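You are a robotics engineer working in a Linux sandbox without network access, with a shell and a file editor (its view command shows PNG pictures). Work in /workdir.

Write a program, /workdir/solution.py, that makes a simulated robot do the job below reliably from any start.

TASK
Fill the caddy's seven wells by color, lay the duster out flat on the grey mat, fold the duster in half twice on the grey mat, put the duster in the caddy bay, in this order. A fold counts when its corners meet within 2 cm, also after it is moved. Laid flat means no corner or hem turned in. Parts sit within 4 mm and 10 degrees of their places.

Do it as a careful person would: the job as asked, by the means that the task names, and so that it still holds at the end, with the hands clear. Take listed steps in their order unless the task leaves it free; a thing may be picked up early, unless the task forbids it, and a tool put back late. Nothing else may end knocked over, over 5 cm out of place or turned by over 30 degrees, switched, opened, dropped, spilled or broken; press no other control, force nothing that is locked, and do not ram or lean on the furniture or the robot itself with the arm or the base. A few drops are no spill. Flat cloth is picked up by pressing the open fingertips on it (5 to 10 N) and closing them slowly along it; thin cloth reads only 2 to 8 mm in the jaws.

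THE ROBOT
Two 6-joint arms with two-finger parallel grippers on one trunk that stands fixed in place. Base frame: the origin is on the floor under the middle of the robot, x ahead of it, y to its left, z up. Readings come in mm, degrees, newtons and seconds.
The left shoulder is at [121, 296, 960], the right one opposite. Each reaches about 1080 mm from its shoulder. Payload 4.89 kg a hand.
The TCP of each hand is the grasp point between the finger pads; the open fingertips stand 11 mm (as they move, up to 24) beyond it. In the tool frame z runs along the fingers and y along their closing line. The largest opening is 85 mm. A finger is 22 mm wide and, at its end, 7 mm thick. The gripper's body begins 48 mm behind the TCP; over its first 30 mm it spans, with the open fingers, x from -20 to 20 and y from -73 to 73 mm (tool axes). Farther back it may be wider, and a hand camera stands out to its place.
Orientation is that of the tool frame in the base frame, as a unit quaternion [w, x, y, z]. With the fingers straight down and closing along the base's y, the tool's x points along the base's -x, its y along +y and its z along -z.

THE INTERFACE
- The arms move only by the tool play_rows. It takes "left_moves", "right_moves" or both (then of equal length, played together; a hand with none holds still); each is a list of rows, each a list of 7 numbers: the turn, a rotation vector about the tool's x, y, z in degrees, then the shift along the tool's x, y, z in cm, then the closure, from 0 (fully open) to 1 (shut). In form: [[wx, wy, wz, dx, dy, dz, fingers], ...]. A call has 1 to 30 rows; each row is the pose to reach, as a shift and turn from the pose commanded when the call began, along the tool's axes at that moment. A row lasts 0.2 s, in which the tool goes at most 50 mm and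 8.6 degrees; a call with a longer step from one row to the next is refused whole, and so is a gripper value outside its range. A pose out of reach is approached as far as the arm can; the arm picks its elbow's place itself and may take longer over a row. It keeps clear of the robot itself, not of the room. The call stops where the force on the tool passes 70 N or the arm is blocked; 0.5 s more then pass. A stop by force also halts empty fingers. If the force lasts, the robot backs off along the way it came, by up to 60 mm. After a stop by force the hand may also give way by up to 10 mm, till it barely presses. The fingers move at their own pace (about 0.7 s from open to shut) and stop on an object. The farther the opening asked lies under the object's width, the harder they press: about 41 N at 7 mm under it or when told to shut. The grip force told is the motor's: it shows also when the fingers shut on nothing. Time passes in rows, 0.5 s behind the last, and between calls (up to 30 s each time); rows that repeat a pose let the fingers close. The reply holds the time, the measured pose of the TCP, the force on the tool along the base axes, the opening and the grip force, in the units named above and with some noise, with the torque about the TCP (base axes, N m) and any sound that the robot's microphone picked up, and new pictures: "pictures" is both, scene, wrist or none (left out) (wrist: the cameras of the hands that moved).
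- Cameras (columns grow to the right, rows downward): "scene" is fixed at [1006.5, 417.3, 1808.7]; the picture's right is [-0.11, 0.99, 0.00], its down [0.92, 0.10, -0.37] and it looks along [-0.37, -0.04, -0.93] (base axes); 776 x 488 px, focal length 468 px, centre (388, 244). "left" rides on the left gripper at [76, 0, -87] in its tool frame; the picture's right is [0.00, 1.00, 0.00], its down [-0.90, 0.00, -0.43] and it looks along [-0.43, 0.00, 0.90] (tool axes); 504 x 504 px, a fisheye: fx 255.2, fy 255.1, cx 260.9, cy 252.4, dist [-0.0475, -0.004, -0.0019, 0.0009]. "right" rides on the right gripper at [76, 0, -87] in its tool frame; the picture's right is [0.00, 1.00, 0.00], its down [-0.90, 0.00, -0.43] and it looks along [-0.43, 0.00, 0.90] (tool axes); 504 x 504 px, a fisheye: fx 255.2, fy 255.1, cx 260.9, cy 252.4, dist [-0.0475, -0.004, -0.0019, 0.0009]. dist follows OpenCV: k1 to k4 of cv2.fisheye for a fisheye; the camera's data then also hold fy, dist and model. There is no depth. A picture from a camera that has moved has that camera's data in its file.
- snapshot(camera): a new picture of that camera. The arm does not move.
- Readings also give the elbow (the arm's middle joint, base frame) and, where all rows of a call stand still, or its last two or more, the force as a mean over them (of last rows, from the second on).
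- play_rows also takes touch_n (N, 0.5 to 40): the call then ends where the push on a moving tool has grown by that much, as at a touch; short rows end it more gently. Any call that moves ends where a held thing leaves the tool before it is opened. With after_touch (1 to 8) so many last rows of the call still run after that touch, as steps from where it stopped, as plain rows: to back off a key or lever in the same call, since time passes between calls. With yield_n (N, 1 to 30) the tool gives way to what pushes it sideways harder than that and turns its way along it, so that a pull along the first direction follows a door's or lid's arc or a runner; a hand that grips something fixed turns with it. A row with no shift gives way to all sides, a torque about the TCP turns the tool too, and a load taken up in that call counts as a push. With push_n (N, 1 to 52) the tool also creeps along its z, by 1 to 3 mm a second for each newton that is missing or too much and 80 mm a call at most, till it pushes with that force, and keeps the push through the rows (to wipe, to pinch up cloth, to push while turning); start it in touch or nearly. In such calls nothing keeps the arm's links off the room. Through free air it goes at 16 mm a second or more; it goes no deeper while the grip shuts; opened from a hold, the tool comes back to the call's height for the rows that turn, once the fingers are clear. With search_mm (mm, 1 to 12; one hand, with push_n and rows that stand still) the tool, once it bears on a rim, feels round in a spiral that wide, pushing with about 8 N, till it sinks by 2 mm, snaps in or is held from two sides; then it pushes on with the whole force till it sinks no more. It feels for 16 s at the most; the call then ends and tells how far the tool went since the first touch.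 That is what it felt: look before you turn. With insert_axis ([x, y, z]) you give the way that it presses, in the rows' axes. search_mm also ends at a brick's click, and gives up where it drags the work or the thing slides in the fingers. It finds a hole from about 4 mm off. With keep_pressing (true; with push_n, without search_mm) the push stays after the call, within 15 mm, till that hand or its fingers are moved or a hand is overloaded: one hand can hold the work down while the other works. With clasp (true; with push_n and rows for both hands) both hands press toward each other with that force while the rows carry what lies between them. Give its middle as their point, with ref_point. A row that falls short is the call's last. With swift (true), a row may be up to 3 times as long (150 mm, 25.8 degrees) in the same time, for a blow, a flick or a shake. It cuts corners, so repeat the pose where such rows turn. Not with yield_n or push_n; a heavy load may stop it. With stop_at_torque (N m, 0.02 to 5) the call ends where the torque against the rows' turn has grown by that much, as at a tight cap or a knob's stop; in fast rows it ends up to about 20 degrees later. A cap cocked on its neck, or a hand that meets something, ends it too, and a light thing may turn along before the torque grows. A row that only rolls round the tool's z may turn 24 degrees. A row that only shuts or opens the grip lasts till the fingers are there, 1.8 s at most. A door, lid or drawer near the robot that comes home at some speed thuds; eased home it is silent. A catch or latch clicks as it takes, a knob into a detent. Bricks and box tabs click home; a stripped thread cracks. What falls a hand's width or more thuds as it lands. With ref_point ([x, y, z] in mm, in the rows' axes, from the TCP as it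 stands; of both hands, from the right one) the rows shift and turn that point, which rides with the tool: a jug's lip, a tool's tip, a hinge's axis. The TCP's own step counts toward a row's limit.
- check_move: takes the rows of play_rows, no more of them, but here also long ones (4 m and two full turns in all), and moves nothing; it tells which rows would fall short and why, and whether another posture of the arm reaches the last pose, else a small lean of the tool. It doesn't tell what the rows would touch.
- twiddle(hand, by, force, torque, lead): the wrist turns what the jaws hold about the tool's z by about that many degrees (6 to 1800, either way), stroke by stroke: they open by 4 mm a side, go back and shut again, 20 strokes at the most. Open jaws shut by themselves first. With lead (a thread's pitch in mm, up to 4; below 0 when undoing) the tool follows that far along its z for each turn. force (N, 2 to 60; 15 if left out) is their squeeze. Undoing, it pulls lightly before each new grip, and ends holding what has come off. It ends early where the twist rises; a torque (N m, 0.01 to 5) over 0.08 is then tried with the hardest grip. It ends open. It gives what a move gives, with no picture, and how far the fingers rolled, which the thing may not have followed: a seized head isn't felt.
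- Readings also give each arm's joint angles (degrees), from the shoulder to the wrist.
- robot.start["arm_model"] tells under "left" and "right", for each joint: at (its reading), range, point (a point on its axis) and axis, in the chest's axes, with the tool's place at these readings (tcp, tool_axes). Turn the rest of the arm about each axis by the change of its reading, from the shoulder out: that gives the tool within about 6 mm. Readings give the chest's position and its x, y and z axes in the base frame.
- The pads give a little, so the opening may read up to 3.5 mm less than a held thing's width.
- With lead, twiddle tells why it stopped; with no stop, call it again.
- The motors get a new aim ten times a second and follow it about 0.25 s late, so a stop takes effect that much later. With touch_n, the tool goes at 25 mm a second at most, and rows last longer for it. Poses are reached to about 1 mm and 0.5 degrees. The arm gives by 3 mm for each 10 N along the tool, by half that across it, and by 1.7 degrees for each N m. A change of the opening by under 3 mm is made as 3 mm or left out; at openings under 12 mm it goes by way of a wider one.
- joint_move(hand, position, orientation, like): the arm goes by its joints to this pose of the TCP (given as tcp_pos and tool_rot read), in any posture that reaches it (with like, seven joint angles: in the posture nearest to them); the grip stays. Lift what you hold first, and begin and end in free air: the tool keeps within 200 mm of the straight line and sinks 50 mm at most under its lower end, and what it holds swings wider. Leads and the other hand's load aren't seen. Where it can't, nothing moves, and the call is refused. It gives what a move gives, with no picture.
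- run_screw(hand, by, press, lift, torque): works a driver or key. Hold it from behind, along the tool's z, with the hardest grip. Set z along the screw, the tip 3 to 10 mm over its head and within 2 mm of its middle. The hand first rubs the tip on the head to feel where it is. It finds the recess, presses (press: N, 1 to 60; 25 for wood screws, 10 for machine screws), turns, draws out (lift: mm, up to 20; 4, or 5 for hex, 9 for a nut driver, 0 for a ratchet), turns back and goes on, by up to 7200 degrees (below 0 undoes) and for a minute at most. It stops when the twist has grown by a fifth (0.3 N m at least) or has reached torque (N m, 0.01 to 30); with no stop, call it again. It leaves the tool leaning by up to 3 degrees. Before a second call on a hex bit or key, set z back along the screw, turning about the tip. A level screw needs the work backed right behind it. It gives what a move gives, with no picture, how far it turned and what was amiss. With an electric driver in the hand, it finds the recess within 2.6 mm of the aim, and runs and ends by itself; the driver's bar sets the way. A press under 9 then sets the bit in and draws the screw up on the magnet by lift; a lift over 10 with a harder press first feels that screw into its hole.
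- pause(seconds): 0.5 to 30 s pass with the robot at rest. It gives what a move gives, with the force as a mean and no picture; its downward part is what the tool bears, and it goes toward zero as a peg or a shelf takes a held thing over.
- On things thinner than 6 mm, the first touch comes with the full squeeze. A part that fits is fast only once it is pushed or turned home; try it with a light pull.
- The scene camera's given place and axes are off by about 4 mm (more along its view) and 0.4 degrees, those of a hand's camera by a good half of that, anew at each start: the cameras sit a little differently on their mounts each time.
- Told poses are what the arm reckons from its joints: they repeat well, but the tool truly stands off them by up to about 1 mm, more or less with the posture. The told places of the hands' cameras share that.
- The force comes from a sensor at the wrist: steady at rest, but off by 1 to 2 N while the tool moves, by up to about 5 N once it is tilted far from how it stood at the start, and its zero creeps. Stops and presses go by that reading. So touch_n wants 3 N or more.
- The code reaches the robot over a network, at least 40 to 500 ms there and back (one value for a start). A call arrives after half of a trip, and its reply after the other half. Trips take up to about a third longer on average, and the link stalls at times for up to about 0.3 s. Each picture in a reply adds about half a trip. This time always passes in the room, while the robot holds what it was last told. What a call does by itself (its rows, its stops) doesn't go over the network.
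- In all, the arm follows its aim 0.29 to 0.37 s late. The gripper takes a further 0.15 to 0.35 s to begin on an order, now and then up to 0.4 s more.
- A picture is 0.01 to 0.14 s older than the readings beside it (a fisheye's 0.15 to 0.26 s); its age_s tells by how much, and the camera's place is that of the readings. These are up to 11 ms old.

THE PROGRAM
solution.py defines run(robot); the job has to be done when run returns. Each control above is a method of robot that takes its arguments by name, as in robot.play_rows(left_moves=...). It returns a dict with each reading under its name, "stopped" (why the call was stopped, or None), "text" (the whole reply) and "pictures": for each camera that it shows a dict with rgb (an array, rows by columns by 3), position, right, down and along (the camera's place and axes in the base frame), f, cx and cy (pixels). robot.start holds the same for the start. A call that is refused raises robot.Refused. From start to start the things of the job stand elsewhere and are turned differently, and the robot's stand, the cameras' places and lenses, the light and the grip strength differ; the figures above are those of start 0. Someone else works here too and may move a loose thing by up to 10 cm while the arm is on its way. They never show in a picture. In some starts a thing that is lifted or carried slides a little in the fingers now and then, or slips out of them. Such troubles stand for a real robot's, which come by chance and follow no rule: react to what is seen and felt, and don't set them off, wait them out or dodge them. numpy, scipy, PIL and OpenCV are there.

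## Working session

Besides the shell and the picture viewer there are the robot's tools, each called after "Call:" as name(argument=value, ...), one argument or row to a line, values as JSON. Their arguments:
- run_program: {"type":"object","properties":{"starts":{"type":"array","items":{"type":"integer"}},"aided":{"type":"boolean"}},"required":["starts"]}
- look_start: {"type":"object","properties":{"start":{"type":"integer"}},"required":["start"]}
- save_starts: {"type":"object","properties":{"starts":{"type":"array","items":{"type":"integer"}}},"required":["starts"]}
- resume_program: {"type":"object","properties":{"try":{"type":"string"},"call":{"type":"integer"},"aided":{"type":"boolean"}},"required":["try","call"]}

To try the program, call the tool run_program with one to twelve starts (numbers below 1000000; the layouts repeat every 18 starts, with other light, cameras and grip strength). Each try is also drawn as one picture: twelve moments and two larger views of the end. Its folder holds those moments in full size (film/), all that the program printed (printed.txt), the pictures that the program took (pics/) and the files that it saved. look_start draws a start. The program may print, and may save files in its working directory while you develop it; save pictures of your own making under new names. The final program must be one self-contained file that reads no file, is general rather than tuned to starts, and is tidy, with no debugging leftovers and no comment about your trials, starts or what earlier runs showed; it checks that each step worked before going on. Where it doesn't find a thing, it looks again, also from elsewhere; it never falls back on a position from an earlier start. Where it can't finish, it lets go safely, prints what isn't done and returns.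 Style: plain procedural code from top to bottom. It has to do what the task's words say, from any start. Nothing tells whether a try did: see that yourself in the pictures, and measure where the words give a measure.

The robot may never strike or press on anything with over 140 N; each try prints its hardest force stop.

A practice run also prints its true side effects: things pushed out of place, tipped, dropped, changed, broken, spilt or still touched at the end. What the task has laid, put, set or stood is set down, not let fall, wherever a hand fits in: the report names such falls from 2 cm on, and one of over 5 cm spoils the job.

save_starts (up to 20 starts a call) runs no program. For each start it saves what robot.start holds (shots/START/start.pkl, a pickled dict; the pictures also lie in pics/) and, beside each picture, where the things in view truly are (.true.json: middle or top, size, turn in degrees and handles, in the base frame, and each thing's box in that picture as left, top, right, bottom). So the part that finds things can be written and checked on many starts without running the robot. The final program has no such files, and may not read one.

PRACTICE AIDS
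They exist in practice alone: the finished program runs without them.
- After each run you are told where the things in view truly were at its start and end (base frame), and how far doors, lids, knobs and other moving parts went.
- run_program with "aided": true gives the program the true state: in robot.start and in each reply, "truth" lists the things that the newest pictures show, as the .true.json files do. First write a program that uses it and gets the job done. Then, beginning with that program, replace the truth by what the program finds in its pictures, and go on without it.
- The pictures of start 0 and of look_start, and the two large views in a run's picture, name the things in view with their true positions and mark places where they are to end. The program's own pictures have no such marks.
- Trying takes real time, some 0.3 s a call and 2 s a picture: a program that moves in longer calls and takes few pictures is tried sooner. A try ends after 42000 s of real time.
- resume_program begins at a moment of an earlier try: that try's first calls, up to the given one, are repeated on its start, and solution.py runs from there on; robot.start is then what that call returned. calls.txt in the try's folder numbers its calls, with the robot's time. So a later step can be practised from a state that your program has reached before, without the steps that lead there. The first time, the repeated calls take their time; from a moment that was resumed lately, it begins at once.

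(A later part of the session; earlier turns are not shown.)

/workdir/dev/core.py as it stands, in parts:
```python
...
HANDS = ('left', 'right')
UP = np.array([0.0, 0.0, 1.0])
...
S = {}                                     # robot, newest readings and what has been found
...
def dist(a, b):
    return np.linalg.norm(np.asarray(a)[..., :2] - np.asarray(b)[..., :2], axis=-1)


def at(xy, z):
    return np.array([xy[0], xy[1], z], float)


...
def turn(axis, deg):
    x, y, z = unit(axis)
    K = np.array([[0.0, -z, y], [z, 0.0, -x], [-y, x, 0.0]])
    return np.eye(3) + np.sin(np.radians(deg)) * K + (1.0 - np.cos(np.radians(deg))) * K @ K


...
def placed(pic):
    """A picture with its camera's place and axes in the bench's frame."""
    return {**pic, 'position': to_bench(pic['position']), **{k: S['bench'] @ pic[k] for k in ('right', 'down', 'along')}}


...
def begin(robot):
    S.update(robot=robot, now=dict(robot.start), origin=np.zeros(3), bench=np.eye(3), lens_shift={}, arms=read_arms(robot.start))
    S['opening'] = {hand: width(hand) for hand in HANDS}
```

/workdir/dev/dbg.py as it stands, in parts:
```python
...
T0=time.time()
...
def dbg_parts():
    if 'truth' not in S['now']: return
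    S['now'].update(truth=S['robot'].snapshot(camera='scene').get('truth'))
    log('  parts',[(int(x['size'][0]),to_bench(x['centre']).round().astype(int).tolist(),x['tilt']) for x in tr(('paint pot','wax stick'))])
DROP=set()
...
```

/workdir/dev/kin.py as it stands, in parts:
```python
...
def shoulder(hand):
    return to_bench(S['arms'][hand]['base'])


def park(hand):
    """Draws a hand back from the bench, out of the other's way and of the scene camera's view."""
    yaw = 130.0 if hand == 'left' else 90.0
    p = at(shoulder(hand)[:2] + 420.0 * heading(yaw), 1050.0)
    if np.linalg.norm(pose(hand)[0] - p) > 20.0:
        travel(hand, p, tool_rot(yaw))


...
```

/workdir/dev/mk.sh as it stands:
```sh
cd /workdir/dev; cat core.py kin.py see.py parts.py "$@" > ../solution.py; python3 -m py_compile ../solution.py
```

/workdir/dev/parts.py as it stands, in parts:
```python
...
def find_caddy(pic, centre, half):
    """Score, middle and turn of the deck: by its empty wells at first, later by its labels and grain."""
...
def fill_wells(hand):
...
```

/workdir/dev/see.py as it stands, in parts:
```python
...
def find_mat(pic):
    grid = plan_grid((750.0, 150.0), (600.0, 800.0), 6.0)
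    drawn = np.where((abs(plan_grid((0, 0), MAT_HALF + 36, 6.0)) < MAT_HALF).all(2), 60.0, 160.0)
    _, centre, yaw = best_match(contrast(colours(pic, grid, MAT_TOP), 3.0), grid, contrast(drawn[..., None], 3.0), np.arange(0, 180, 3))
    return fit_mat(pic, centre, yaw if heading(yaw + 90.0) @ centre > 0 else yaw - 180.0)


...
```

```bash
cd /workdir; cat dev/kin.py dev/see.py
```

```text
def read_arms(start):
    """Link lengths of both arms, from the arm model."""
    arms = {}
    for hand, model in start['arm_model'].items():
        pts = np.array(model['point']) + start['chest position']
        n = np.array(model['axis'][1])
        flat = lambda v: np.linalg.norm(v - (v @ n) * n)
        along = np.array(model['axis'][5])
        tool_z = np.array(model['axis'][6])
        wrist = pts[5] + ((pts[6] - pts[5]) @ along) * along
        arms[hand] = dict(base=pts[0], side=(wrist - pts[0]) @ n, upper=flat(pts[3] - pts[1]), fore=flat(pts[4] - pts[3]),
                          neck=flat(wrist - pts[4]), hand=abs((np.array(model['tcp']) + start['chest position'] - wrist) @ tool_z))
    return arms


def posture(hand, p, R):
    """Spare reach (mm), roll of the last joint (degrees) and the arm's joints as points, elbow up."""
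    arm = S['arms'][hand]
    base = to_bench(arm['base'])
    wrist = p - arm['hand'] * R[:, 2]
    d = wrist - base
    phi = np.arctan2(d[1], d[0]) - np.arcsin(np.clip(arm['side'] / np.hypot(d[0], d[1]), -1, 1))
    out, n = np.array([np.cos(phi), np.sin(phi), 0.0]), np.array([-np.sin(phi), np.cos(phi), 0.0])
    u = unit(np.cross(R[:, 2], n))
    e = wrist - arm['neck'] * u - base
    r, h = e @ out, e[2]
    span = np.hypot(r, h)
    a, b = arm['upper'], arm['fore']
    rise = np.arctan2(h, r) + np.arccos(np.clip((a * a + span * span - b * b) / (2 * a * span), -1, 1))
    elbow = base + a * (np.cos(rise) * out + np.sin(rise) * UP)
    roll = np.degrees(np.arctan2(R[:, 1] @ -u, R[:, 0] @ -u))
    return a + b - span, roll, [base, elbow, base + r * out + h * UP, wrist - arm['neck'] * u, wrist, p]


def travel(hand, p, R, opening=None, speed=240.0):
    """Straight to a pose through free air, rolling the way that the last joint allows."""
    p0, R0 = pose(hand)
    r0, r1 = posture(hand, p0, R0)[1], posture(hand, p, R)[1]
    n = int(abs(r1 - r0) // 24) + 1
    stops = []
    for t in np.arange(1, n) / n:
        q, z = p0 + t * (p - p0), unit(R0[:, 2] + t * (R[:, 2] - R0[:, 2]))
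        y = unit(np.cross(z, [1.0, 0.0, 0.0]))
        Q = np.column_stack([np.cross(y, z), y, z])
        stops.append((q, Q @ turn(UP, posture(hand, q, Q)[1] - r0 - t * (r1 - r0)), opening))
    return move(hand, *stops, (p, R, opening), speed=speed)


def margin(hand, p, R):
    """How far (mm) a pose stays from the arm's limits and from the walls."""
    spare, roll, joints = posture(hand, p, R)
    arm = np.array(joints[1:5])[:, :2] + ARM_RADIUS
    bulk = (p + HAND_BULK @ R.T)[:, :2] + 22.0
    return min(spare - 6.0, 2.0 * (169.0 - abs(roll)), np.min(WALLS - arm), np.min(WALLS - bulk))


def shoulder(hand):
    return to_bench(S['arms'][hand]['base'])


def park(hand):
    """Draws a hand back from the bench, out of the other's way and of the scene camera's view."""
    yaw = 130.0 if hand == 'left' else 90.0
    p = at(shoulder(hand)[:2] + 420.0 * heading(yaw), 1050.0)
    if np.linalg.norm(pose(hand)[0] - p) > 20.0:
        travel(hand, p, tool_rot(yaw))


def look(hand):
    move(hand, (None, None, None, 1))
    return snap(hand)


def look_from(hand, spot, height, opening=None):
    """A picture of the hand's camera from about this place, the camera above the fingers."""
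    ahead = bearing(spot[:2] - shoulder(hand)[:2])
    side = 1.0 if posture(hand, *pose(hand))[1] > -90.0 else -1.0
    options = []
    for short in (0.0, 60.0, 120.0, 200.0):
        for tilt in (12.0, 24.0):
            for yaw in ahead + np.arange(-90.0, 91.0, 10.0):
                R = reach_rot(yaw, tilt)
                p = at(spot[:2] - (0.25 * (height - TABLE) + short) * heading(yaw), height) - R @ LENS
                roll = posture(hand, p, R)[1]
                if margin(hand, p, R) > 0:
                    options.append((short + tilt + abs(yaw - ahead) / 3 + 40 * (roll * side < 0), p, R))
    if not options:
        raise Trouble('a place on the bench is out of sight')
    travel(hand, *min(options, key=lambda o: o[0])[1:], opening)
    return look(hand)


def project(pic, points):
    """Pixels of points given in the base frame."""
    d = np.asarray(points, float) - pic['position']
    x, y, z = d @ pic['right'], d @ pic['down'], d @ pic['along']
    if pic.get('model') == 'fisheye':
        r = np.hypot(x, y) + 1e-9
        t = np.arctan2(r, z)
        k = np.polyval([*pic['dist'][::-1], 1.0], t * t) * t / r
        k = np.where(t < 1.08, k, 1e3)
    else:
        k = 1.0 / np.maximum(z, 1e-3)
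    return np.stack([pic['cx'] + pic['f'] * k * x, pic['cy'] + pic.get('fy', pic['f']) * k * y], -1)


def colours(pic, xy, z):
    """What the picture shows at a grid of places at height z; NaN out of view."""
    uv = project(pic, np.dstack([xy, np.broadcast_to(z, xy.shape[:2])])).astype(np.float32)
    return cv2.remap(pic['rgb'].astype(np.float32), uv[..., 0], uv[..., 1], cv2.INTER_LINEAR, borderValue=(np.nan,) * 3)


def tone(rgb):
    return np.log(rgb + 25.0)


def fit_ring(pic, centre, z, radius, slack=3.0):
    """Centre, radius and edge share of the round edge nearest to a guess."""
    centre = np.array(centre[:2], float)
    rays = heading(np.arange(0, 360, 5.0)).T
    for reach in (slack, 1.5):
        radii = radius + np.arange(-reach - 0.5, reach + 0.6, 0.125)
        patch = np.nan_to_num(np.sqrt(colours(pic, centre + rays[:, None] * radii[None, :, None], z)))
        edge = np.linalg.norm(patch[:, 8:] - patch[:, :-8], axis=2)
        edge = cv2.GaussianBlur(edge, (7, 1), 1.5)
        found, strength = radii[4:-4][edge.argmax(1)], edge.max(1)
        A = np.column_stack([rays, np.ones(len(rays))])
        trust = np.minimum(strength / 1.0, 1.0)
        fit = np.array([0.0, 0.0, np.median(found)])
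        for scale in (reach, 1.0, 0.5, 0.3, 0.3, 0.3):
            w = trust / (1 + ((A @ fit - found) / scale) ** 2) + 1e-6
            fit = np.linalg.lstsq(A * w[:, None], found * w, rcond=None)[0]
        centre, radius = centre + fit[:2], fit[2]
    return centre, radius, float(np.mean((abs(A @ fit - found) < 0.6) & (strength > 0.25)))


def plan_grid(centre, half, step, yaw=0.0):
    """Places of a top view's pixels: columns along the frame's x, rows along its y."""
    xs, ys = (np.arange(-round(h / step), round(h / step) + 1) * step for h in half)
    return np.asarray(centre[:2], float) + np.dstack(np.meshgrid(xs, ys)) @ axes(yaw)


def contrast(image, blur):
    """Light and dark against the surroundings, from -1 to 1; 0 out of view."""
    grey = tone(image.mean(2))
    seen = np.isfinite(grey).astype(np.float32)
    grey = np.nan_to_num(grey)
    around = cv2.GaussianBlur(grey, (0, 0), blur) / (cv2.GaussianBlur(seen, (0, 0), blur) + 1e-6)
    return (np.tanh((grey - around) / 0.15) * seen).astype(np.float32)


def best_match(field, grid, pattern, yaws):
    """Score, place and turn at which a pattern fits a top view best."""
    side = int(np.hypot(*pattern.shape)) // 2
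    middle = (np.array(pattern.shape[::-1]) - 1) / 2
    best = (-1.0, None, None)
    for yaw in yaws:
        A = axes(yaw).T
        turned = cv2.warpAffine(pattern, np.column_stack([A, side - A @ middle]), (2 * side + 1, 2 * side + 1))
        score = cv2.filter2D(field, -1, turned, borderType=cv2.BORDER_CONSTANT) / np.sum(pattern ** 2)
        spot = np.unravel_index(score.argmax(), score.shape)
        best = max(best, (float(score[spot]), grid[spot], float(yaw)), key=lambda b: b[0])
    return best


def mat_edges(pic, centre, yaw, slack):
    """Points on the mat's outline near a guess of it, with the outward direction there."""
    along = np.linspace(-0.9, 0.9, 30)
    sides = np.array([[1.0, 0.0], [0.0, 1.0], [-1.0, 0.0], [0.0, -1.0]])
    spots = np.concatenate([(side + along[:, None] * side[::-1]) * MAT_HALF for side in sides]) @ axes(yaw) + centre
    outward = np.repeat(sides, len(along), axis=0)
    steps = np.arange(-slack - 3, slack + 3.1, 0.5)
    strip = colours(pic, spots[:, None] + (outward @ axes(yaw))[:, None] * steps[None, :, None], MAT_TOP).mean(2)
    rise = cv2.GaussianBlur(np.nan_to_num(strip[:, 12:] - strip[:, :-12]), (9, 1), 2.0)
    good = (rise.max(1) > 25) & np.isfinite(strip).all(1)
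    return (spots + outward @ axes(yaw) * steps[6:-6][rise.argmax(1)][:, None])[good], outward[good]


def fit_mat(pic, centre, yaw):
    """The mat's middle and turn from its outline, and the share of the outline that fits."""
    for slack in (14.0, 6.0):
        points, outward = mat_edges(pic, centre, yaw, slack)
        if len(points) < 20:
            return centre, yaw, 0.0
        miss = lambda v: np.sum((points - v[:2]) @ axes(v[2]).T * outward, 1) - abs(outward) @ MAT_HALF * v[3]
        fit = least_squares(miss, [*centre, yaw, 1.0], loss='cauchy', f_scale=1.5).x
        centre, yaw = fit[:2], fit[2]
    return centre, yaw, np.sum(abs(miss(fit)) < 2.5) / 120


def find_mat(pic):
    grid = plan_grid((750.0, 150.0), (600.0, 800.0), 6.0)
    drawn = np.where((abs(plan_grid((0, 0), MAT_HALF + 36, 6.0)) < MAT_HALF).all(2), 60.0, 160.0)
    _, centre, yaw = best_match(contrast(colours(pic, grid, MAT_TOP), 3.0), grid, contrast(drawn[..., None], 3.0), np.arange(0, 180, 3))
    return fit_mat(pic, centre, yaw if heading(yaw + 90.0) @ centre > 0 else yaw - 180.0)


def without_hand(pic):
    """A hand camera's picture with the rows that show the fingers blanked."""
    rgb = pic['rgb'].astype(np.float32)
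    rgb[int(pic['cy']) + 14:] = np.nan
    return {**pic, 'rgb': rgb}


def true_up(hand, pic):
    """Corrects the hand camera's sideways place by the seam between the shut fingers."""
    p, R = pose(hand)
    across, along = np.meshgrid(np.arange(-12.0, 12.0, 0.1), np.arange(-2.0, 16.0))
    points = p + np.dstack([np.full_like(across, 11.0), across, along]) @ R.T
    profile = ndimage.gaussian_filter1d(tone(colours(pic, points[..., :2], points[..., 2])).mean((0, 2)), 3.0)
    dip = np.minimum(profile[:-50], profile[50:]) - profile[25:-25]
    if dip.max() > 0.12:
        S['lens_shift'][hand] = S['lens_shift'].get(hand, np.zeros(3)) - [across[0, 25 + dip.argmax()], 0.0, 0.0]
    log('true_up', hand, dip.max().round(2), S['lens_shift']) #DBG


def colour_gap(a, b):
    """Difference of two tones, in which light and shade count little."""
    d = a - b
    return np.linalg.norm(d - 0.6 * d.mean(-1, keepdims=True), axis=-1)
```

```bash
cd /workdir; cat dev/parts.py; cat dev/dbg.py dev/e3.py dev/lib.py
```

```text
# ---------------------------------------------------------------- the caddy

POT, STICK = 19.5, 9.5                     # radii
PART_HEIGHT = {POT: 52.0, STICK: 50.0}
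DECK, RIM, WELL_FLOOR = 740.0, 745.0, 726.0
WELLS = [(POT, np.array([x, 41.0])) for x in (-68.0, 0.0, 68.0)] + [(STICK, np.array([x, -23.0])) for x in (-75.0, -25.0, 25.0, 75.0)]
LABEL_GAP = {POT: 32.3, STICK: 23.0}       # from a well toward the bay
DECK_HALF = np.array([99.0, 68.0])
BAY = np.array([0.0, -154.0])              # places on the caddy are told from the middle of its deck
LIFT = 64.0                                # carries a part over the others


def on_caddy(spot):
    centre, yaw = S['caddy']
    return centre + spot @ axes(yaw)


def over_caddy(places, spare=0.0):
    centre, yaw = S['caddy']
    local = (places - centre) @ axes(yaw).T
    return (abs(local[..., 0]) < DECK_HALF[0] + spare) & (local[..., 1] < DECK_HALF[1] + spare) & (local[..., 1] > BAY[1] - DECK_HALF[0] - spare)


def near_wells(spare):
    grid = plan_grid((0, 0), DECK_HALF, 2.5)
    return np.any([dist(grid, spot) < radius + spare for radius, spot in WELLS], axis=0)


def find_caddy(pic, centre, half):
    """Score, middle and turn of the deck: by its empty wells at first, later by its labels and grain."""
    grid = plan_grid(centre, half, 2.5)
    pattern = S.get('deck', contrast(np.where(near_wells(0.5), 25.0, 120.0)[..., None], 5.0))
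    field = contrast(colours(pic, grid, DECK), 5.0)
    yaw = best_match(field, grid, pattern, np.arange(0, 360, 5))[2]
    return best_match(field, grid, pattern, yaw + np.arange(-4, 5))


def sight_caddy(hand):
    """Finds the caddy with the hand's camera, looking round its last known place."""
    for shift in [(0.0, 0.0), (-60.0, 0.0), (0.0, 80.0), (0.0, -80.0), (-160.0, 0.0)]:
        spot = S['caddy'][0] + shift
        pic = look_from(hand, spot, 1000.0)
        score, centre, yaw = find_caddy(without_hand(pic), spot, (240.0, 240.0))
        log('sight_caddy', round(score, 2), centre, yaw) #DBG
        if score > 0.4:
            S['caddy'] = centre, yaw
            if dist(centre, spot) < 75.0:
                return pic
    raise Trouble('the caddy is not to be seen')


def read_caddy(hand):
    """Measures the empty deck and reads the colour of each well's label."""
    for attempt in range(3):
        pic = sight_caddy(hand)
        rings = [fit_ring(pic, on_caddy(spot), DECK, radius + 0.5, 4.0) for radius, spot in WELLS]
        good = [(ring[0], spot) for ring, (_, spot) in zip(rings, WELLS) if ring[2] > 0.65]
        if len(good) >= 5:
            break
        S['caddy'] = S['caddy'][0] + 30.0 * heading(120.0 * attempt), S['caddy'][1]
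    else:
        raise Trouble('the wells are not to be made out')
    seen, drawn = (np.array([complex(*g[k]) for g in good]) for k in (0, 1))
    scale, shift = np.polyfit(drawn, seen, 1)
    z = S['deck_z'] = pic['position'][2] - (pic['position'][2] - DECK) / abs(scale)
    S['caddy'] = centre, yaw = np.array([shift.real, shift.imag]), np.degrees(np.angle(scale))
    S['deck'] = contrast(colours(pic, plan_grid(centre, DECK_HALF, 2.5, yaw), DECK), 5.0) * ~near_wells(7.0)
    borders = plan_grid((0, 0), (18.0, 6.5), 0.5)[[0, 1, -2, -1]]
    S['labels'] = [tone(np.nanmedian(colours(pic, on_caddy(spot - [0.0, LABEL_GAP[radius]] + borders), DECK), axis=(0, 1))) for radius, spot in WELLS]
    log('read_caddy', len(good), centre, round(yaw, 2), round(S['deck_z'], 1), (np.exp(S['labels']) - 25).round().tolist()) #DBG


def matches(colour, k, allowance):
    """Whether a colour is that of well k rather than of another well of its size."""
    gaps = [colour_gap(colour, label) if well[0] == WELLS[k][0] else np.inf for well, label in zip(WELLS, S['labels'])]
    log('  colour', k, np.round(gaps, 2)) #DBG
    return gaps[k] <= min(gaps) + allowance and gaps[k] < 0.6


def top_colour(pic, xy, z, radius):
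    return tone(np.nanmedian(colours(pic, plan_grid(xy, (radius / 2, radius / 2), 1.0), z), axis=(0, 1)))


def unfilled_wells(hand):
    pic = sight_caddy(hand)
    return {k for k, (radius, spot) in enumerate(WELLS)
            if not matches(top_colour(pic, on_caddy(spot), WELL_FLOOR + PART_HEIGHT[radius], radius), k, 0.15)}


# ---------------------------------------------------------------- finding the parts

def outline(pic, centre, axis, radius):
    """Points just inside and just outside a part's outline, as the camera casts it on the level of its middle."""
    side = unit(np.cross(axis, [0.3, 0.5, 0.8]))
    ring = radius * heading(np.arange(0.0, 360.0, 15.0)).T @ [side, np.cross(axis, side)]
    rays = centre - pic['position'] + np.concatenate([ring + axis * PART_HEIGHT[radius] / 2, ring - axis * PART_HEIGHT[radius] / 2])
    cast = rays[:, :2] / rays[:, 2:] * (centre - pic['position'])[2] + (pic['position'] - centre)[:2]
    hull = cv2.convexHull(np.float32(cast))[:, 0]
    hull = np.vstack([hull, hull[:1]])
    run = np.r_[0.0, np.cumsum(dist(hull[1:], hull[:-1]))]
    points = np.column_stack([np.interp(np.arange(32) / 32 * run[-1], run, c) for c in hull.T])
    outward = (np.roll(points, -1, 0) - np.roll(points, 1, 0))[:, ::-1] * [1.0, -1.0]
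    outward /= np.linalg.norm(outward, axis=1, keepdims=True)
    return np.concatenate([points - 3.0 * outward, points + 2.2 * outward, 0.4 * points[::2]])


def outline_fit(pic, spots, z, axis, radius):
    """How well a part's outline fits at each of some close places, and the colour inside it."""
    seen = tone(colours(pic, spots[:, None] + outline(pic, at(spots.mean(0), z), axis, radius), z))
    own = np.median(np.nan_to_num(np.concatenate([seen[:, :32:2], seen[:, 64:]], 1)), 1)
    gaps = colour_gap(seen, own[:, None])
    step = (gaps[:, 32:64] - gaps[:, :32]) / (0.1 + 0.4 * np.median(np.nan_to_num(gaps[:, 32:64]), 1, keepdims=True))
    return np.tanh(np.nan_to_num(step)).mean(1), own


def find_parts(pic, centre, half, radius, lying):
    """Likely parts of one size in a stretch of the bench: fit, place, colour and the bearing of a lying one."""
    z = TABLE + (radius if lying else PART_HEIGHT[radius] / 2)
    axis = lambda yaw: at(heading(yaw), 0.0) if lying else UP
    found = []
    for tile in plan_grid(centre, half, 39.0).reshape(-1, 2):
        spots = plan_grid(tile, (18.0, 18.0), 3.0).reshape(-1, 2)
        for yaw in range(0, 180, 15) if lying else [0]:
            fit, own = outline_fit(pic, spots, z, axis(yaw), radius)
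            found.append((fit.max(), spots[fit.argmax()], yaw))
    parts = []
    for rough, spot, yaw in sorted(found, key=lambda f: -f[0]):
        if rough > 0.3 and (spot < WALLS - radius + 8.0).all() and all(dist(spot, part[1]) > 1.5 * radius for part in parts):
            spots = plan_grid(spot, (4.0, 4.0), 1.0).reshape(-1, 2)
            fits = [(*outline_fit(pic, spots, z, axis(a), radius), a) for a in (yaw + np.arange(-10, 11, 2.5) if lying else [0])]
            fit, own, yaw = max(fits, key=lambda f: f[0].max())
            parts.append((float(fit.max()), spots[fit.argmax()], own[fit.argmax()], yaw))
    return parts


def place_parts(pic, spot, wanted, fallen, duds):
    """The likeliest place of each wanted part in a picture of the bench; fallen ones too, if asked."""
    taken = [on_caddy(well) for k, (_, well) in enumerate(WELLS) if k not in wanted]
    seen = []
    for radius in {WELLS[k][0] for k in wanted}:
        parts = [part for part in find_parts(pic, spot, (280.0, 240.0), radius, False) if not over_caddy(part[1])]
        parts += [part for part in find_parts(pic, spot, (240.0, 200.0), radius, True) if all(dist(part[1], t) > 22.0 for t in taken)] if fallen else []
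        seen += [(radius, fit - 0.25 * over_caddy(xy), xy, own) for fit, xy, own, _ in parts]
    cost = np.array([[1.5 * colour_gap(own, S['labels'][k]) - fit if radius == WELLS[k][0] and all(j != k or dist(xy, dud) > 20.0 for j, dud in duds) else 9.0
                      for radius, fit, xy, own in seen] + [0.0] * len(wanted) for k in wanted])
    log('survey', len(seen), [(wanted[i], seen[j][2].round().tolist(), round(seen[j][1], 2), round(cost[i, j], 2), round(np.sort(cost[i])[1], 2)) for i, j in zip(*linear_sum_assignment(cost)) if j < len(seen)]) #DBG
    return {wanted[i]: seen[j][2] for i, j in zip(*linear_sum_assignment(cost)) if j < len(seen)}


def see_part(pic, k, xy):
    """Part k from close above: its place and, if it lies on its side, its bearing. None if it isn't there."""
    radius = WELLS[k][0]
    top = TABLE + PART_HEIGHT[radius]
    spots = plan_grid(xy, (14.0, 14.0), 1.0).reshape(-1, 2)
    middle, size, clear = fit_ring(pic, spots[outline_fit(pic, spots, (TABLE + top) / 2, UP, radius)[0].argmax()], top, radius - 0.4, 2.5)
    log(' close', middle, round(size, 1), round(clear, 2)) #DBG
    if clear > 0.62 and abs(size - radius + 0.4) < 1.3:
        return (middle, None) if matches(top_colour(pic, middle, top, radius), k, 0.05) else None
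    for fit, middle, own, yaw in sorted(find_parts(pic, xy, (20.0, 20.0), radius, True), key=lambda part: -part[0])[:2]:
        log(' lying', round(fit, 2), middle, yaw) #DBG
        if fit > 0.42 and matches(own, k, 0.1):
            return middle, yaw
    return None


# ---------------------------------------------------------------- handling the parts

def holding_pose(xy, top, R):
    """The TCP's place where the pads hold an upright part just under its top."""
    return at(xy, top - 8.0) - 10.0 * R[:, 2]


def finger_room(xy, yaw, half_width, others):
    """Least gap between the opened fingers at a part and its neighbours."""
    gap = 99.0
    for spot, size in others:
        along, across = axes(yaw) @ (spot - xy)
        gap = min(gap, np.hypot(along - np.clip(along, -24.0, 12.0), max(abs(abs(across) - half_width - 13.0) - 5.0, 0.0)) - size)
    return gap


def grip_cost(free, gap):
    return max(0.0, 20.0 - free) + 100 * (free < 0) + 3 * max(0.0, 8.0 - gap) + 50 * (gap < 1)


def plan_carry(hand, k, xy, others, tilts=(35.0, 27.0, 43.0), sides=(True, False)):
    """Headings of the tool at the part and at its well, and the tilt that it keeps between them."""
    radius, well = WELLS[k][0], on_caddy(WELLS[k][1])
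    plans = []
    for tilt in tilts:
        best = {}
        for at_well, spot in enumerate((xy, well)):
            for yaw in np.arange(0.0, 360.0, 6.0):
                R = reach_rot(yaw, tilt)
                p = holding_pose(spot, TABLE + PART_HEIGHT[radius], R)
                roll = posture(hand, p, R)[1]
                free = min(margin(hand, p + shift, R) for shift in (0.0 * UP, LIFT * UP - at_well * at(3 * radius * heading(yaw), 0.0)))
                cost = abs(abs(roll) - 140.0) / 10 + grip_cost(free, 99.0 if at_well else finger_room(xy, yaw, radius, others))
                best[at_well, roll > 0] = min(best.get((at_well, roll > 0), (np.inf, 0.0)), (cost, yaw))
        plans += [(best[0, side][0] + best[1, side][0] + abs(tilt - 35.0) / 2 + 6 * (not side), best[0, side][1], best[1, side][1], tilt) for side in sides]
    log(' plan', k, np.round(min(plans), 1)) #DBG
    return min(plans)[1:]


def holds(hand, size):
    return abs(width(hand) - size) < 5.0


def set_down(hand, p, R, opening):
    """Lowers what the hand holds till it bears, lets go and rises."""
    move(hand, (at(p, pose(hand)[0][2]), R), (p + 22.0 * UP, R), speed=120.0)
    move(hand, (p - 6.0 * UP, R, None, 8), touch_n=4.0)
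    move(hand, (None, None, opening, 4))
    move(hand, (p + LIFT * UP, R), speed=110.0)


def pick_part(hand, radius, xy, R):
    """Grips the standing part under the hand and lifts it over the others."""
    p = holding_pose(xy, TABLE + PART_HEIGHT[radius], R)
    move(hand, (p + 34.0 * UP, R, 2 * radius + 16.0))
    if move(hand, (p, R), touch_n=6.0):
        move(hand, (None, None, 0.0))
        if not holds(hand, 2 * radius):
            move(hand, (None, None, width(hand) + 12.0))
    move(hand, (p + LIFT * UP, R), speed=110.0)
    return S['opening'][hand] == 0.0 and holds(hand, 2 * radius)


def sight_well(hand, k, yaw, R):
    """Brings the held part up to well k and measures the well's middle; None if it isn't where it was."""
    radius, spot = WELLS[k]
    travel(hand, holding_pose(on_caddy(spot) - (10.0 + 2.6 * radius) * heading(yaw), TABLE + PART_HEIGHT[radius], R) + LIFT * UP, R, speed=160.0)
    if not holds(hand, 2 * radius):
        return None
    well, size, clear = fit_ring(look(hand), on_caddy(spot), S['deck_z'], radius + 0.4, 5.0)
    log(' well', well - on_caddy(spot), round(size, 2), round(clear, 2)) #DBG
    if clear < 0.65 or abs(size - radius - 0.3) > 1.0:
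        return None
    S['caddy'] = well - spot @ axes(S['caddy'][1]), S['caddy'][1]
    return well


def seat_part(hand, radius, well, yaw, R):
    """Lowers the held part into a well, trying round the aim where it meets the rim."""
    for shift in [(0.0, 0.0)] + [r * heading(yaw + a) for r in (1.2, 2.4) for a in (0, 180, 60, 240, 120, 300)]:
        p = holding_pose(well + shift, TABLE + PART_HEIGHT[radius], R)
        move(hand, (at(p, pose(hand)[0][2]), R), (at(p, min(pose(hand)[0][2], p[2] + RIM - TABLE + 12.0)), R), (None, None, None, 2), speed=120.0)
        if not holds(hand, 2 * radius):
            return False
        move(hand, (p + 2.0 * UP, R, None, 10), touch_n=4.0)
        foot = pose(hand)[0][2] - p[2] + TABLE
        log(' peck', np.round(shift, 1), round(foot, 1), width(hand)) #DBG
        if foot < RIM - 7.0 and holds(hand, 2 * radius):
            move(hand, (None, None, 2 * radius + 14.0, 3))
            move(hand, (p + LIFT * UP, R), speed=110.0)
            return True
        move(hand, (pose(hand)[0] + 6.0 * UP, R))
    move(hand, (p + LIFT * UP, R), speed=110.0)
    return False


def lying_pose(xy, level, R, opening):
    """The TCP's place with the lowest corner of the pads just above the bench under a lying part."""
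    corner = finger_length(opening) * R[:, 2] - 11.0 * np.clip(2.0 * R[2, 0], -1.0, 1.0) * R[:, 0]
    return at(xy - corner[:2], level + 1.5 - finger_length(opening) * R[2, 2] + 11.0 * abs(R[2, 0]))


def grip_lying(hand, xy, R, size):
    """Feels down to whatever a lying part rests on, grips the part and lifts it; tells the height of the grip."""
    p = lying_pose(xy, TABLE, R, size)
    travel(hand, p + 75.0 * UP, R, size + 14.0)
    move(hand, (p + 50.0 * UP, R))
    move(hand, (p - 8.0 * UP, R, None, 12), touch_n=4.0)
    move(hand, (pose(hand)[0] + 3.0 * UP, R))
    move(hand, (None, None, 0.0))
    move(hand, (pose(hand)[0] + 60.0 * UP, R), speed=100.0)
    return holds(hand, size)


def lid_end(pic, xy, yaw):
    """+1 if a lying pot's lid, which is wider than its body, points along `yaw`, else -1."""
    widths = []
    for end in (1.0, -1.0):
        grid = plan_grid(xy + 20.0 * end * heading(yaw), (2.5, POT + 5.0), 0.25, yaw)
        profile = np.nan_to_num(np.sqrt(colours(pic, grid, MAT_TOP + POT))).mean(1)
        edge = np.linalg.norm(profile[6:] - profile[:-6], axis=1)
        widths.append(len(edge) - 40 + edge[-40:].argmax() - edge[:40].argmax())
    log(' lid', np.array(widths) / 4) #DBG
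    return 1.0 if widths[0] >= widths[1] else -1.0


def stand_up(hand, k, xy, yaw, top_end, others):
    """Takes a fallen part to the mat and stands it up there; tells where to look for it next."""
    radius = WELLS[k][0]
    grips = []
    for offset in (0.0, 90.0, 180.0, 270.0):
        size = PART_HEIGHT[radius] if offset % 180 else 2 * radius
        for tilt in (0.0, 12.0, 24.0, 36.0):
            R = reach_rot(yaw + offset, tilt)
            p = lying_pose(xy, TABLE, R, size)
            cost = grip_cost(min(margin(hand, p, R), margin(hand, p + 75.0 * UP, R)), finger_room(xy, yaw + offset, size / 2, others))
            grips.append((cost + tilt / 4 + size / 8, offset, tilt, size))
    _, offset, tilt, size = min(grips)
    log(' relocate', np.round(min(grips), 1)) #DBG
    if not grip_lying(hand, xy, reach_rot(yaw + offset, tilt), size):
        return xy
    spot = np.clip(shoulder(hand)[:2], -MAT_HALF + 130.0, MAT_HALF - 130.0)
    across = bearing(spot - shoulder(hand)[:2]) - 100.0
    roll = posture(hand, *pose(hand))[1]
    turns = [(a, reach_rot(a + offset, tilt)) for a in (across, across + 180.0)]
    laid, R = min(turns, key=lambda t: abs(posture(hand, at(spot, 800.0), t[1])[1] - roll) + 999 * (margin(hand, at(spot, 800.0), t[1]) < 0))
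    p = lying_pose(spot, MAT_TOP, R, size)
    travel(hand, at(p, max(pose(hand)[0][2], p[2] + 60.0)), R, speed=160.0)
    if not holds(hand, size):
        return pose(hand)[0][:2]
    set_down(hand, p, R, size + 14.0)

    pic = look_from(hand, spot, 900.0, 85.0)
    seen = see_part(pic, k, spot)
    if seen is None or seen[1] is None:
        return spot
    xy, yaw = seen
    top_end = lid_end(pic, xy, yaw) if radius == POT else top_end * np.sign(heading(yaw) @ heading(laid))
    down = yaw + 90.0 + 90.0 * top_end
    R = reach_rot(down, 45.0)
    if not grip_lying(hand, xy - 4.0 * heading(down), R, 2 * radius):
        return xy
    p = pose(hand)[0]
    middle = R.T @ (at(xy, MAT_TOP + radius + 60.0) - p)
    R = reach_rot(down, -45.0)
    move(hand, (at(xy, MAT_TOP + PART_HEIGHT[radius] / 2 + 45.0) - R @ middle, R, None, 14))
    if holds(hand, 2 * radius):
        set_down(hand, at(xy, MAT_TOP + PART_HEIGHT[radius] / 2) - R @ middle, R, 2 * radius + 20.0)
    return xy


def fill_wells(hand):
    true_up(hand, look_from(hand, S['caddy'][0], 1000.0, 0.0))
    read_caddy(hand)
    wanted, places, duds, lost_at = set(range(len(WELLS))), {}, [], {}
    between = (S['caddy'][0] + [MAT_HALF[0] - 60.0, MAT_HALF[1] + 60.0]) / 2
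    spots = [between + shift for shift in [(0, 0), (0, 0), (120, 40), (0, -220), (-200, 0), (160, -220), (-250, -220), (0, 60)] * 2]
    for attempt in range(60):
        if not places:
            wanted = wanted or unfilled_wells(hand)
            if not wanted or not spots:
                break
            spot = spots.pop(0)
            places = place_parts(without_hand(look_from(hand, spot, 1090.0, 0.0)), spot, sorted(wanted), attempt > 0, duds)
            continue
        k = min(places, key=lambda j: dist(places[j], shoulder(hand)) - 999 * (j in lost_at))
        radius, xy = WELLS[k][0], places.pop(k)
        others = [(spot, WELLS[j][0]) for j, spot in places.items()]
        pick_yaw, well_yaw, tilt = plan_carry(hand, k, xy, others)
        R = reach_rot(pick_yaw, tilt)
        travel(hand, holding_pose(xy, TABLE + PART_HEIGHT[radius], R) + LIFT * UP, R, 2 * radius + 36.0)
        seen = see_part(look(hand), k, xy)
        if seen is None:
            duds.append((k, xy))
            continue
        xy, lying = seen
        if lying is not None:
            places[k] = stand_up(hand, k, xy, lying, np.sign(heading(lying) @ (xy - lost_at.get(k, xy)) + 1e-6), others)
            continue
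        dbg_part(xy, R) #DBG
        if pick_part(hand, radius, xy, R) and not dbg_drop(hand, k): #DBG
            for _ in range(3):
                well = sight_well(hand, k, well_yaw, reach_rot(well_yaw, tilt))
                if well is not None or not holds(hand, 2 * radius):
                    break
                sight_caddy(hand)
                well_yaw = plan_carry(hand, k, xy, [], [tilt], [posture(hand, *pose(hand))[1] > 0])[1]
            if well is not None and seat_part(hand, radius, well, well_yaw, reach_rot(well_yaw, tilt)):
                wanted.remove(k)
                continue
            if holds(hand, 2 * radius):
                travel(hand, holding_pose(xy, TABLE + PART_HEIGHT[radius], R) + LIFT * UP, R, speed=160.0)
                set_down(hand, holding_pose(xy, TABLE + PART_HEIGHT[radius], R), R, 2 * radius + 16.0)
        lost_at[k], places, duds = pose(hand)[0][:2], {}, []
        spots.insert(0, lost_at[k])
        log('LOST', k, lost_at[k], width(hand)); dbg_parts() #DBG
    if wanted:
        raise Trouble('%d of the wells are not filled' % len(wanted))


import time
T0=time.time()
def log(*a):
    with open('log.txt','a') as f: print('%4d'%S['now'].get('clock',0),*a,file=f)
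def tr(name):
    return [x for x in S['now'].get('truth') or [] if x['name'] in name]
def dbg_part(xy,R):
    T=[to_bench(x['centre'])[:2] for x in tr(('paint pot','wax stick'))]
    if T:
        d=xy-min(T,key=lambda t:dist(t,xy)); log('  seen-true along,left',(axes(bearing(R[:,2]))@d).round(1))
def dbg_parts():
    if 'truth' not in S['now']: return
    S['now'].update(truth=S['robot'].snapshot(camera='scene').get('truth'))
    log('  parts',[(int(x['size'][0]),to_bench(x['centre']).round().astype(int).tolist(),x['tilt']) for x in tr(('paint pot','wax stick'))])
DROP=set()
def dbg_drop(hand,k):
    if k not in DROP: return False
    DROP.discard(k); p,R=pose(hand)
    move(hand,(p,turn(heading(40*k+S['now']['clock']*7),14)@R)); move(hand,(None,None,width(hand)+8,1),(None,None,None,4)); move(hand,(p,R,0.0)); return True
np.set_printoptions(precision=2,suppress=True,linewidth=170,legacy='1.25')


def run(robot):
    begin(robot)
    centre,yaw,q=find_mat(placed(robot.start['pictures']['scene']))
    S['origin']=at(centre,0); S['bench']=turn(UP,-yaw)
    _,c,cy=find_caddy(placed(robot.start['pictures']['scene']),(0,50),(750,330))
    hand=min(HANDS,key=lambda h:dist(shoulder(h),c))
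    park('left' if hand=='right' else 'right')
    true_up(hand,look_from(hand,c,990.0,0.0))
    read_caddy(hand,[c])
    spot=on_caddy(np.array([-180.,120.]))
    wanted=list(range(7))
    found=survey(hand,spot,wanted)
    n=0
    while found:
        k=min(found,key=lambda k:dist(found[k],shoulder(hand))); xy=found.pop(k); n+=1
        a,b,t=plan_carry(hand,k,xy,[(v,WELLS[j][0]) for j,v in found.items()])
        if pick_part(hand,k,xy,a,t) is None:
            print('LOST pick',n,k,xy,pose(hand)[0],width(hand)); look(hand); dbg_parts(); look_from(hand,xy,1000.,0.); continue
        if not seat_part(hand,k,b,t):
            print('LOST seat',n,k,pose(hand)[0],width(hand)); look(hand); dbg_parts()
    look_from(hand,S['caddy'][0],990.,0.); dbg_parts()
import sys,glob,re
sys.path.insert(0,'/workdir/dev')
from util import load_start,truth,load_pic,ortho,save,grid
for _f in ('core','kin','see','parts'): exec(open('/workdir/dev/%s.py'%_f).read())
np.set_printoptions(precision=2,suppress=True,linewidth=170)
def matframe(i):
    m=[x for x in truth(i%18) if x['name']=='grey mat'][0]; c=np.array(m['top'][:2]); E=np.array([heading(m['yaw']),heading(m['yaw']+90)])
    return (lambda x,y: c+np.array([x,y])@E),(lambda p:E@(np.array(p[:2])-c)),c,m['yaw']
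def pics(run,kind='wrist'):
    fs=sorted(glob.glob(run+'/pics/*.png'),key=lambda f:int(f.split('/')[-1].split('_')[0]))
    return [f for f in fs if ('scene' in f)==(kind=='scene') and not f.split('/')[-1].startswith('000')]
class Fake: pass
def fake(i,bench=True):
    r=Fake(); r.start=load_start(i%18); S.clear(); begin(r)
    if bench:
        _,_,c,yaw=matframe(i); S['origin']=at(c,0); S['bench']=turn(UP,-yaw)
    return r
def bpic(f): return placed(load_pic(f))
def log(*a): print(*a)
np.set_printoptions(legacy='1.25')
```

```bash
cd /workdir; cat dev/old/aid.py; cat dev/util.py dev/pv.py dev/show.py dev/last.py
```

```text
import time
def setup(robot,tag=None):
    begin(robot)
    for h in ('left','right'): S['grip'][h]=closure(width(h)) if width(h)>8 else 1.0
    global M,MY,toM
    T=robot.start.get('truth') or []
    m=[x for x in T if x['name']=='grey mat']
    if not m:
        T=robot.snapshot(camera='scene')['truth']; m=[x for x in T if x['name']=='grey mat']
    m=m[0]
    c=np.array(m['top'][:2]); ex=heading(m['yaw']); ey=heading(m['yaw']+90); MY=m['yaw']
    M=lambda x,y,z: at(c+x*ex+y*ey,z)
    toM=lambda p: np.array([(np.array(p[:2])-c)@ex,(np.array(p[:2])-c)@ey]+list(p[2:]))
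    S['t0']=time.time()
    return T
def duster(r):
    d=[x for x in r['truth'] if x['name']=='duster']
    return d[0] if d else None
def look(tag,cam='scene'):
    r=note(S['robot'].snapshot(camera=cam)); d=duster(r)
    if d is None: print(tag,'unseen'); return None
    C=np.array([toM(c) for c in d['own_corners']]); C[:,2]-=722
    print(tag,'t%d r%d'%(S['now']['clock'],time.time()-S['t0']),'w',width('left'),width('right'),' '.join('(%d,%d,%d)'%tuple(c.round()) for c in C),'top',d['top_z']-722,'open',d['lies_open'],flush=True)
    return C[:,:2]
def closure(w): return float(np.clip((85-w)/85,0,1))
def tipl(w): return float(np.interp(w,[0,20,42,60,85],[23.5,23.3,21.8,18.5,10.7]))
def tcp_for(tip,R,w=0):
    return tip-R[:,2]*tipl(w)+UP*11*abs(R[2,0])
def grip_rot(hand,tip,closing,spare=12):
    best=None
    for yaw in (closing+90,closing-90):
        for tilt in range(-40,31,5):
            R=tool_rot(yaw,tilt)
            m,roll,_=posture(hand,tcp_for(tip,R),R)
            cost=abs(tilt)+abs(roll)/20+1000*(abs(roll)>165)+10*max(0,spare-m)
            if best is None or cost<best[0]: best=(cost,R,yaw,tilt)
    return best
def route(hand,p,R):
    """stops to p,R that keep the last joint inside its range"""
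    p0,R0=pose(hand)
    r0,r1=posture(hand,p0,R0)[1],posture(hand,p,R)[1]
    if abs(r1-r0)<120: return [(p,R)]
    mid=(p0+p)/2; Rm=tool_rot(0,0); Rm=tool_rot((r0+r1)/2-posture(hand,mid,Rm)[1])
    return [(mid,Rm),(p,R)]
def park(h):
    b=S['arms'][h]['base']; a=MY+90+(40 if h=='left' else 0)
    p=at(b[:2]+420*heading(a),1050)
    p0,R0=pose(h)
    if np.linalg.norm(p0-p)>20: move(h,*route(h,p,tool_rot(a)))
def pinch(hand,tip,R,w=40,push=7,rows=8,quiet=False):
    g=closure(w); p=tcp_for(tip,R,w)
    move(hand,*[s+(g,) for s in route(hand,p+UP*70,R)],(p+UP*12,R,g,2))
    r=move(hand,(p-UP*6,R,g,4),touch_n=4)
    z0=pose(hand)[0][2]-p[2]
    r=move(hand,(None,None,g,2),(None,None,1.0,rows),(None,None,1.0,2),push_n=push)
    st=r['stopped']
    if st: r=move(hand,(None,None,1.0,3),push_n=push)
    if not quiet: print('  pinch touch %.1f end %.1f f %.1f w %.1f'%(z0,pose(hand)[0][2]-p[2],force(hand)[2],width(hand)),'STOP' if st else '')
    return width(hand)>0.8
def both(stops,speed=150,**o):
    """stops: list of {hand:(p,R,g)} with optional 'n'"""
    cur={h:(*pose(h),S['grip'][h]) for h in ('left','right')}
    tr={h:[] for h in cur}
    for st in stops:
        nxt={};n=st.get('n',1)
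        for h in cur:
            s=st.get(h,(None,None,None)); s=tuple(s)+(None,)*(3-len(s))
            nxt[h]=tuple(c if x is None else x for c,x in zip(cur[h],s))
            rv=Rotation.from_matrix(cur[h][1].T@nxt[h][1]).as_rotvec()
            n=max(n,int(np.ceil(np.linalg.norm(nxt[h][0]-cur[h][0])/(0.2*speed))),int(np.ceil(np.degrees(np.linalg.norm(rv))/8)))
        for h in cur:
            (p,R,g),(q,Q,k)=cur[h],nxt[h]; rv=Rotation.from_matrix(R.T@Q).as_rotvec()
            for t in np.arange(1,n+1)/n: tr[h].append((p+t*(q-p),R@Rotation.from_rotvec(t*rv).as_matrix(),g+t*(k-g)))
        cur=nxt
    return play(tr,**o)
H=('left','right')
def pinch2(tips,Rs,w=40,push=7,rows=8):
    g=closure(w); P={h:tcp_for(tips[h],Rs[h],w) for h in H}
    for h in H: move(h,*[s+(g,) for s in route(h,P[h]+UP*80,Rs[h])])
    both([{h:(P[h]+UP*15,Rs[h],g) for h in H},{**{h:(P[h]+UP*4,Rs[h],g) for h in H},'n':2}])
    r=both([{'n':6},{**{h:(None,None,1.0) for h in H},'n':rows},{'n':2}],push_n=push)
    st=r['stopped']
    if st: both([{**{h:(None,None,1.0) for h in H},'n':1},{'n':3}],push_n=push)
    print('  pinch2',[(round(pose(h)[0][2]-P[h][2],1),force(h)[2],width(h)) for h in H],st)
def hold_rot(h,tip,closing,prev=None,spare=12):
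    """least tilt at this place, same flip as prev"""
    best=None
    for yaw in (closing+90,closing-90):
        if prev is not None and tool_rot(yaw)[:,1]@prev[:,1]<0: continue
        for tilt in range(-40,31,5):
            R=tool_rot(yaw,tilt)
            m,roll,_=posture(h,tcp_for(tip,R),R)
            cost=abs(tilt)+abs(roll)/20+1000*(abs(roll)>168)+10*max(0,spare-m)
            if best is None or cost<best[0]: best=(cost,R,tilt)
    return best[1]
def carry(path,Rs,speed=120,n=None):
    """path: list of ({hand:tip}, closing bearing)"""
    st=[];Rs=dict(Rs)
    for tips,cl in path:
        Rs={h:hold_rot(h,tips[h],cl,Rs[h]) for h in H}
        st.append({h:(tcp_for(tips[h],Rs[h]),Rs[h]) for h in H})
    both(st,speed=speed)
    return Rs
def first_drag():
    C=look('start')
    park('left');park('right')
    h='right' if MY<-60 else 'left'
    c=C[3]+[25,-28]
    R=grip_rot(h,M(*c,720),MY+45)[1]
    pinch(h,M(*c,720),R,w=45)
    p=pose(h)[0]
    move(h,(p+UP*50,None),(M(80,-60,800),None),(M(-70,20,790),None),(M(-90,35,750),None),(None,None,0.4,3),(M(-90,35,850),None),speed=120)
    park(h)
    return look('drag')
L=285
def W(v): return M(v[0],v[1],0)-M(0,0,0)
def wipe(hands,f,z,opn=34,go=42,cam=None):
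    """open, then pass the rear finger over the hem at height z (absolute)"""
    g=closure(opn)
    both([{**{h:(None,None,g) for h in hands},'n':3},{'n':2}])
    if cam: look(' open',cam)
    P={h:pose(h)[0]+UP*(z-(pose(h)[0]-tcp_for(np.zeros(3),pose(h)[1],opn))[2]) for h in hands}
    both([{h:(P[h],None) for h in hands},{h:(P[h]+W(f)*go,None) for h in hands}],speed=50)
    if cam: look(' wiped',cam)
    both([{h:(P[h]+W(f)*go+UP*50-W(f)*10,None) for h in hands}])
    if cam: look(' off',cam)
def scoop(h,hem,f,bite=32,w=48,roll=4,push=7,rows=10,z=722,R0=None):
    """inner finger pins at `bite` from the hem; outer finger closes on it. hem,f in mat frame"""
    F=W(f); pin=M(*(hem+f*bite),z)
    R=hold_rot(h,pin,MY+bearing(f)) if R0 is None else R0
    R=turn(np.cross(UP,F),-roll)@R
    y=R[:,1]*np.sign(R[:,1]@F)
    def tcp(w): return pin+UP*2-y*w/2-R[:,2]*tipl(w)
    g=closure(w); p=tcp(w)
    move(h,*[s+(g,) for s in route(h,p+UP*70,R)],(p+UP*14,R,g,2))
    move(h,(p-UP*8,R,g,4),touch_n=4)
    d=pose(h)[0]-p; z0=d[2]; d=UP*z0
    r=move(h,(None,None,g,3),*[(tcp(w*t)*[1,1,0]+UP*(p[2]+z0),R,closure(w*t)) for t in np.linspace(1,0,rows+1)[1:]],(None,None,1.0,2),push_n=push)
    print('  scoop touch %.1f end %.1f f %.1f w %.1f'%(z0,pose(h)[0][2]-tcp(0)[2],force(h)[2],width(h)),r['stopped'])
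    return R
import json,pickle,numpy as np,cv2
def load_start(i):
    return pickle.load(open(f'/workdir/shots/{i}/start.pkl','rb'))
def truth(i,cam='scene'):
    return json.load(open(f'/workdir/shots/{i}/pics/000_{cam}.true.json'))['things']
def load_pic(path):
    p=json.load(open(path[:-4]+'.json'))
    for k in ('position','right','down','along','dist'):
        if k in p: p[k]=np.array(p[k],float)
    p['rgb']=cv2.imread(path)[:,:,::-1].copy()
    return p
def project(p,P):
    d=np.asarray(P,float)-p['position']
    x,y,z=d@p['right'],d@p['down'],d@p['along']
    if p.get('model')=='fisheye':
        r=np.hypot(x,y)+1e-9; t=np.arctan2(r,z); k=p['dist']
        td=t*(1+k[0]*t**2+k[1]*t**4+k[2]*t**6+k[3]*t**8)
        return np.stack([p['cx']+p['f']*td*x/r,p['cy']+p['fy']*td*y/r],-1)
    return np.stack([p['cx']+p['f']*x/z,p['cy']+p['f']*y/z],-1)
def ortho(p,c,yaw,xr,yr,z,res=1.0):
    xs=np.arange(xr[0],xr[1],res); ys=np.arange(yr[1],yr[0],-res)
    X,Y=np.meshgrid(xs,ys); a=np.radians(yaw)
    P=np.stack([c[0]+np.cos(a)*X-np.sin(a)*Y,c[1]+np.sin(a)*X+np.cos(a)*Y,np.full_like(X,z,dtype=float)],-1)
    uv=project(p,P).astype(np.float32)
    return cv2.remap(p['rgb'],uv[...,0],uv[...,1],cv2.INTER_CUBIC)
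def save(name,rgb): cv2.imwrite('/workdir/my/'+name,np.ascontiguousarray(rgb[:,:,::-1]))
def grid(ims,n):
    ims=list(ims)
    while len(ims)%n: ims.append(np.zeros_like(ims[0]))
    return np.vstack([np.hstack(ims[i:i+n]) for i in range(0,len(ims),n)])
import sys,glob
from util import *
# pv.py rundir first last cols [size]
run=glob.glob('/workdir/runs/%03d_*%s'%(int(sys.argv[1].split(':')[0]),(sys.argv[1].split(':')+[''])[1]))[0]
fs=[f for f in sorted(glob.glob(run+'/pics/*.png'),key=lambda f:int(f.split('/')[-1].split('_')[0])) if 'scene' not in f and not f.split('/')[-1].startswith('000')]
sel=fs[int(sys.argv[2]):int(sys.argv[3])]; size=int(sys.argv[5]) if len(sys.argv)>5 else 504
ims=[]
for f in sel:
    im=cv2.resize(load_pic(f)['rgb'],(size,size),interpolation=cv2.INTER_AREA); cv2.putText(im,f.split('/')[-1][:-4],(4,16),0,0.5,(255,0,0),1); ims.append(im)
save('a.png',grid(ims,int(sys.argv[4]))); print(len(fs))
import sys,glob,re
from util import *
# usage: show.py run matx maty yaw [first last]
def mat_of(run):
    i=int(re.search(r'start(\d+)',run).group(1))%18
    m=[x for x in truth(i) if x['name']=='grey mat'][0]
    return m['top'],m['yaw']
def show(run,a=1,b=999,n=4,size=380,only=None,xr=(-300,400),yr=(-350,350)):
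    run=glob.glob(f'/workdir/runs/{int(run):03d}_*')[0] if str(run).isdigit() else run
    c,yaw=mat_of(run); ims=[]
    for f in sorted(glob.glob(run+'/pics/*.png'),key=lambda f:int(f.split('/')[-1].split('_')[0])):
        k=int(f.split('/')[-1].split('_')[0])
        if not a<=k<=b or (only and only not in f): continue
        p=load_pic(f)
        im=ortho(p,c,yaw,xr,yr,724,(xr[1]-xr[0])/size) if 'scene' in f else p['rgb']
        im=cv2.resize(im,(size,size),interpolation=cv2.INTER_AREA)
        cv2.putText(im,f.split('/')[-1][:-4],(4,16),0,0.5,(255,0,0),1); ims.append(im)
    save('a.png',grid(ims,n)); print(len(ims))
if __name__=='__main__':
    show(*[int(x) if x.isdigit() else x for x in sys.argv[1:]])
import sys,glob
from show import *
def last(run,n=4,size=380,k=1):
    ims=[]
    for r in sorted(glob.glob(f'/workdir/runs/{int(run):03d}_*'),key=lambda r:int(re.search(r'start(\d+)',r).group(1))):
        c,yaw=mat_of(r)
        for f in sorted(glob.glob(r+'/pics/*_scene.png'))[-k:]:
            im=ortho(load_pic(f),c,yaw,(-300,400),(-350,350),724,700/size)
            cv2.putText(im,r.split('_')[-1]+' '+f.split('/')[-1][:3],(4,16),0,0.5,(255,0,0),1); ims.append(cv2.resize(im,(size,size)))
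    save('a.png',grid(ims,n))
if __name__=='__main__': last(*map(int,sys.argv[1:]))
```

View /workdir/start0/pics/000_scene.png

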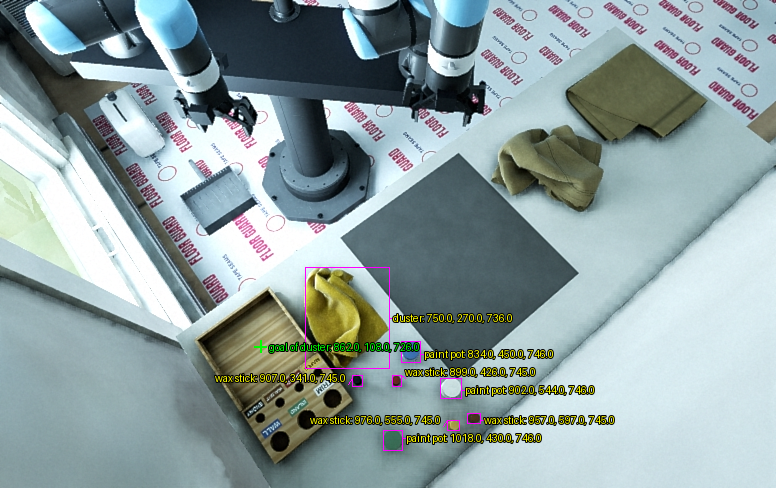

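```bash
cd /workdir/dev; cat > e3.py <<'EOF'


def run(robot):
    begin(robot)
    centre,yaw,q=find_mat(placed(robot.start['pictures']['scene']))
    S['origin']=at(centre,0); S['bench']=turn(UP,-yaw)
    _,c,cy=find_caddy(placed(robot.start['pictures']['scene']),(0,50),(750,330))
    S['caddy']=c,cy
    hand=min(HANDS,key=lambda h:dist(shoulder(h),c))
    park('left' if hand=='right' else 'right')
    DROP.update([1,4])
    try:
        fill_wells(hand)
    except Trouble as e: print(e)
    dbg_parts()
    print(S['now']['clock'],time.time()-T0)
EOF
sh mk.sh dbg.py e3.py
```

```text
(no output)
```

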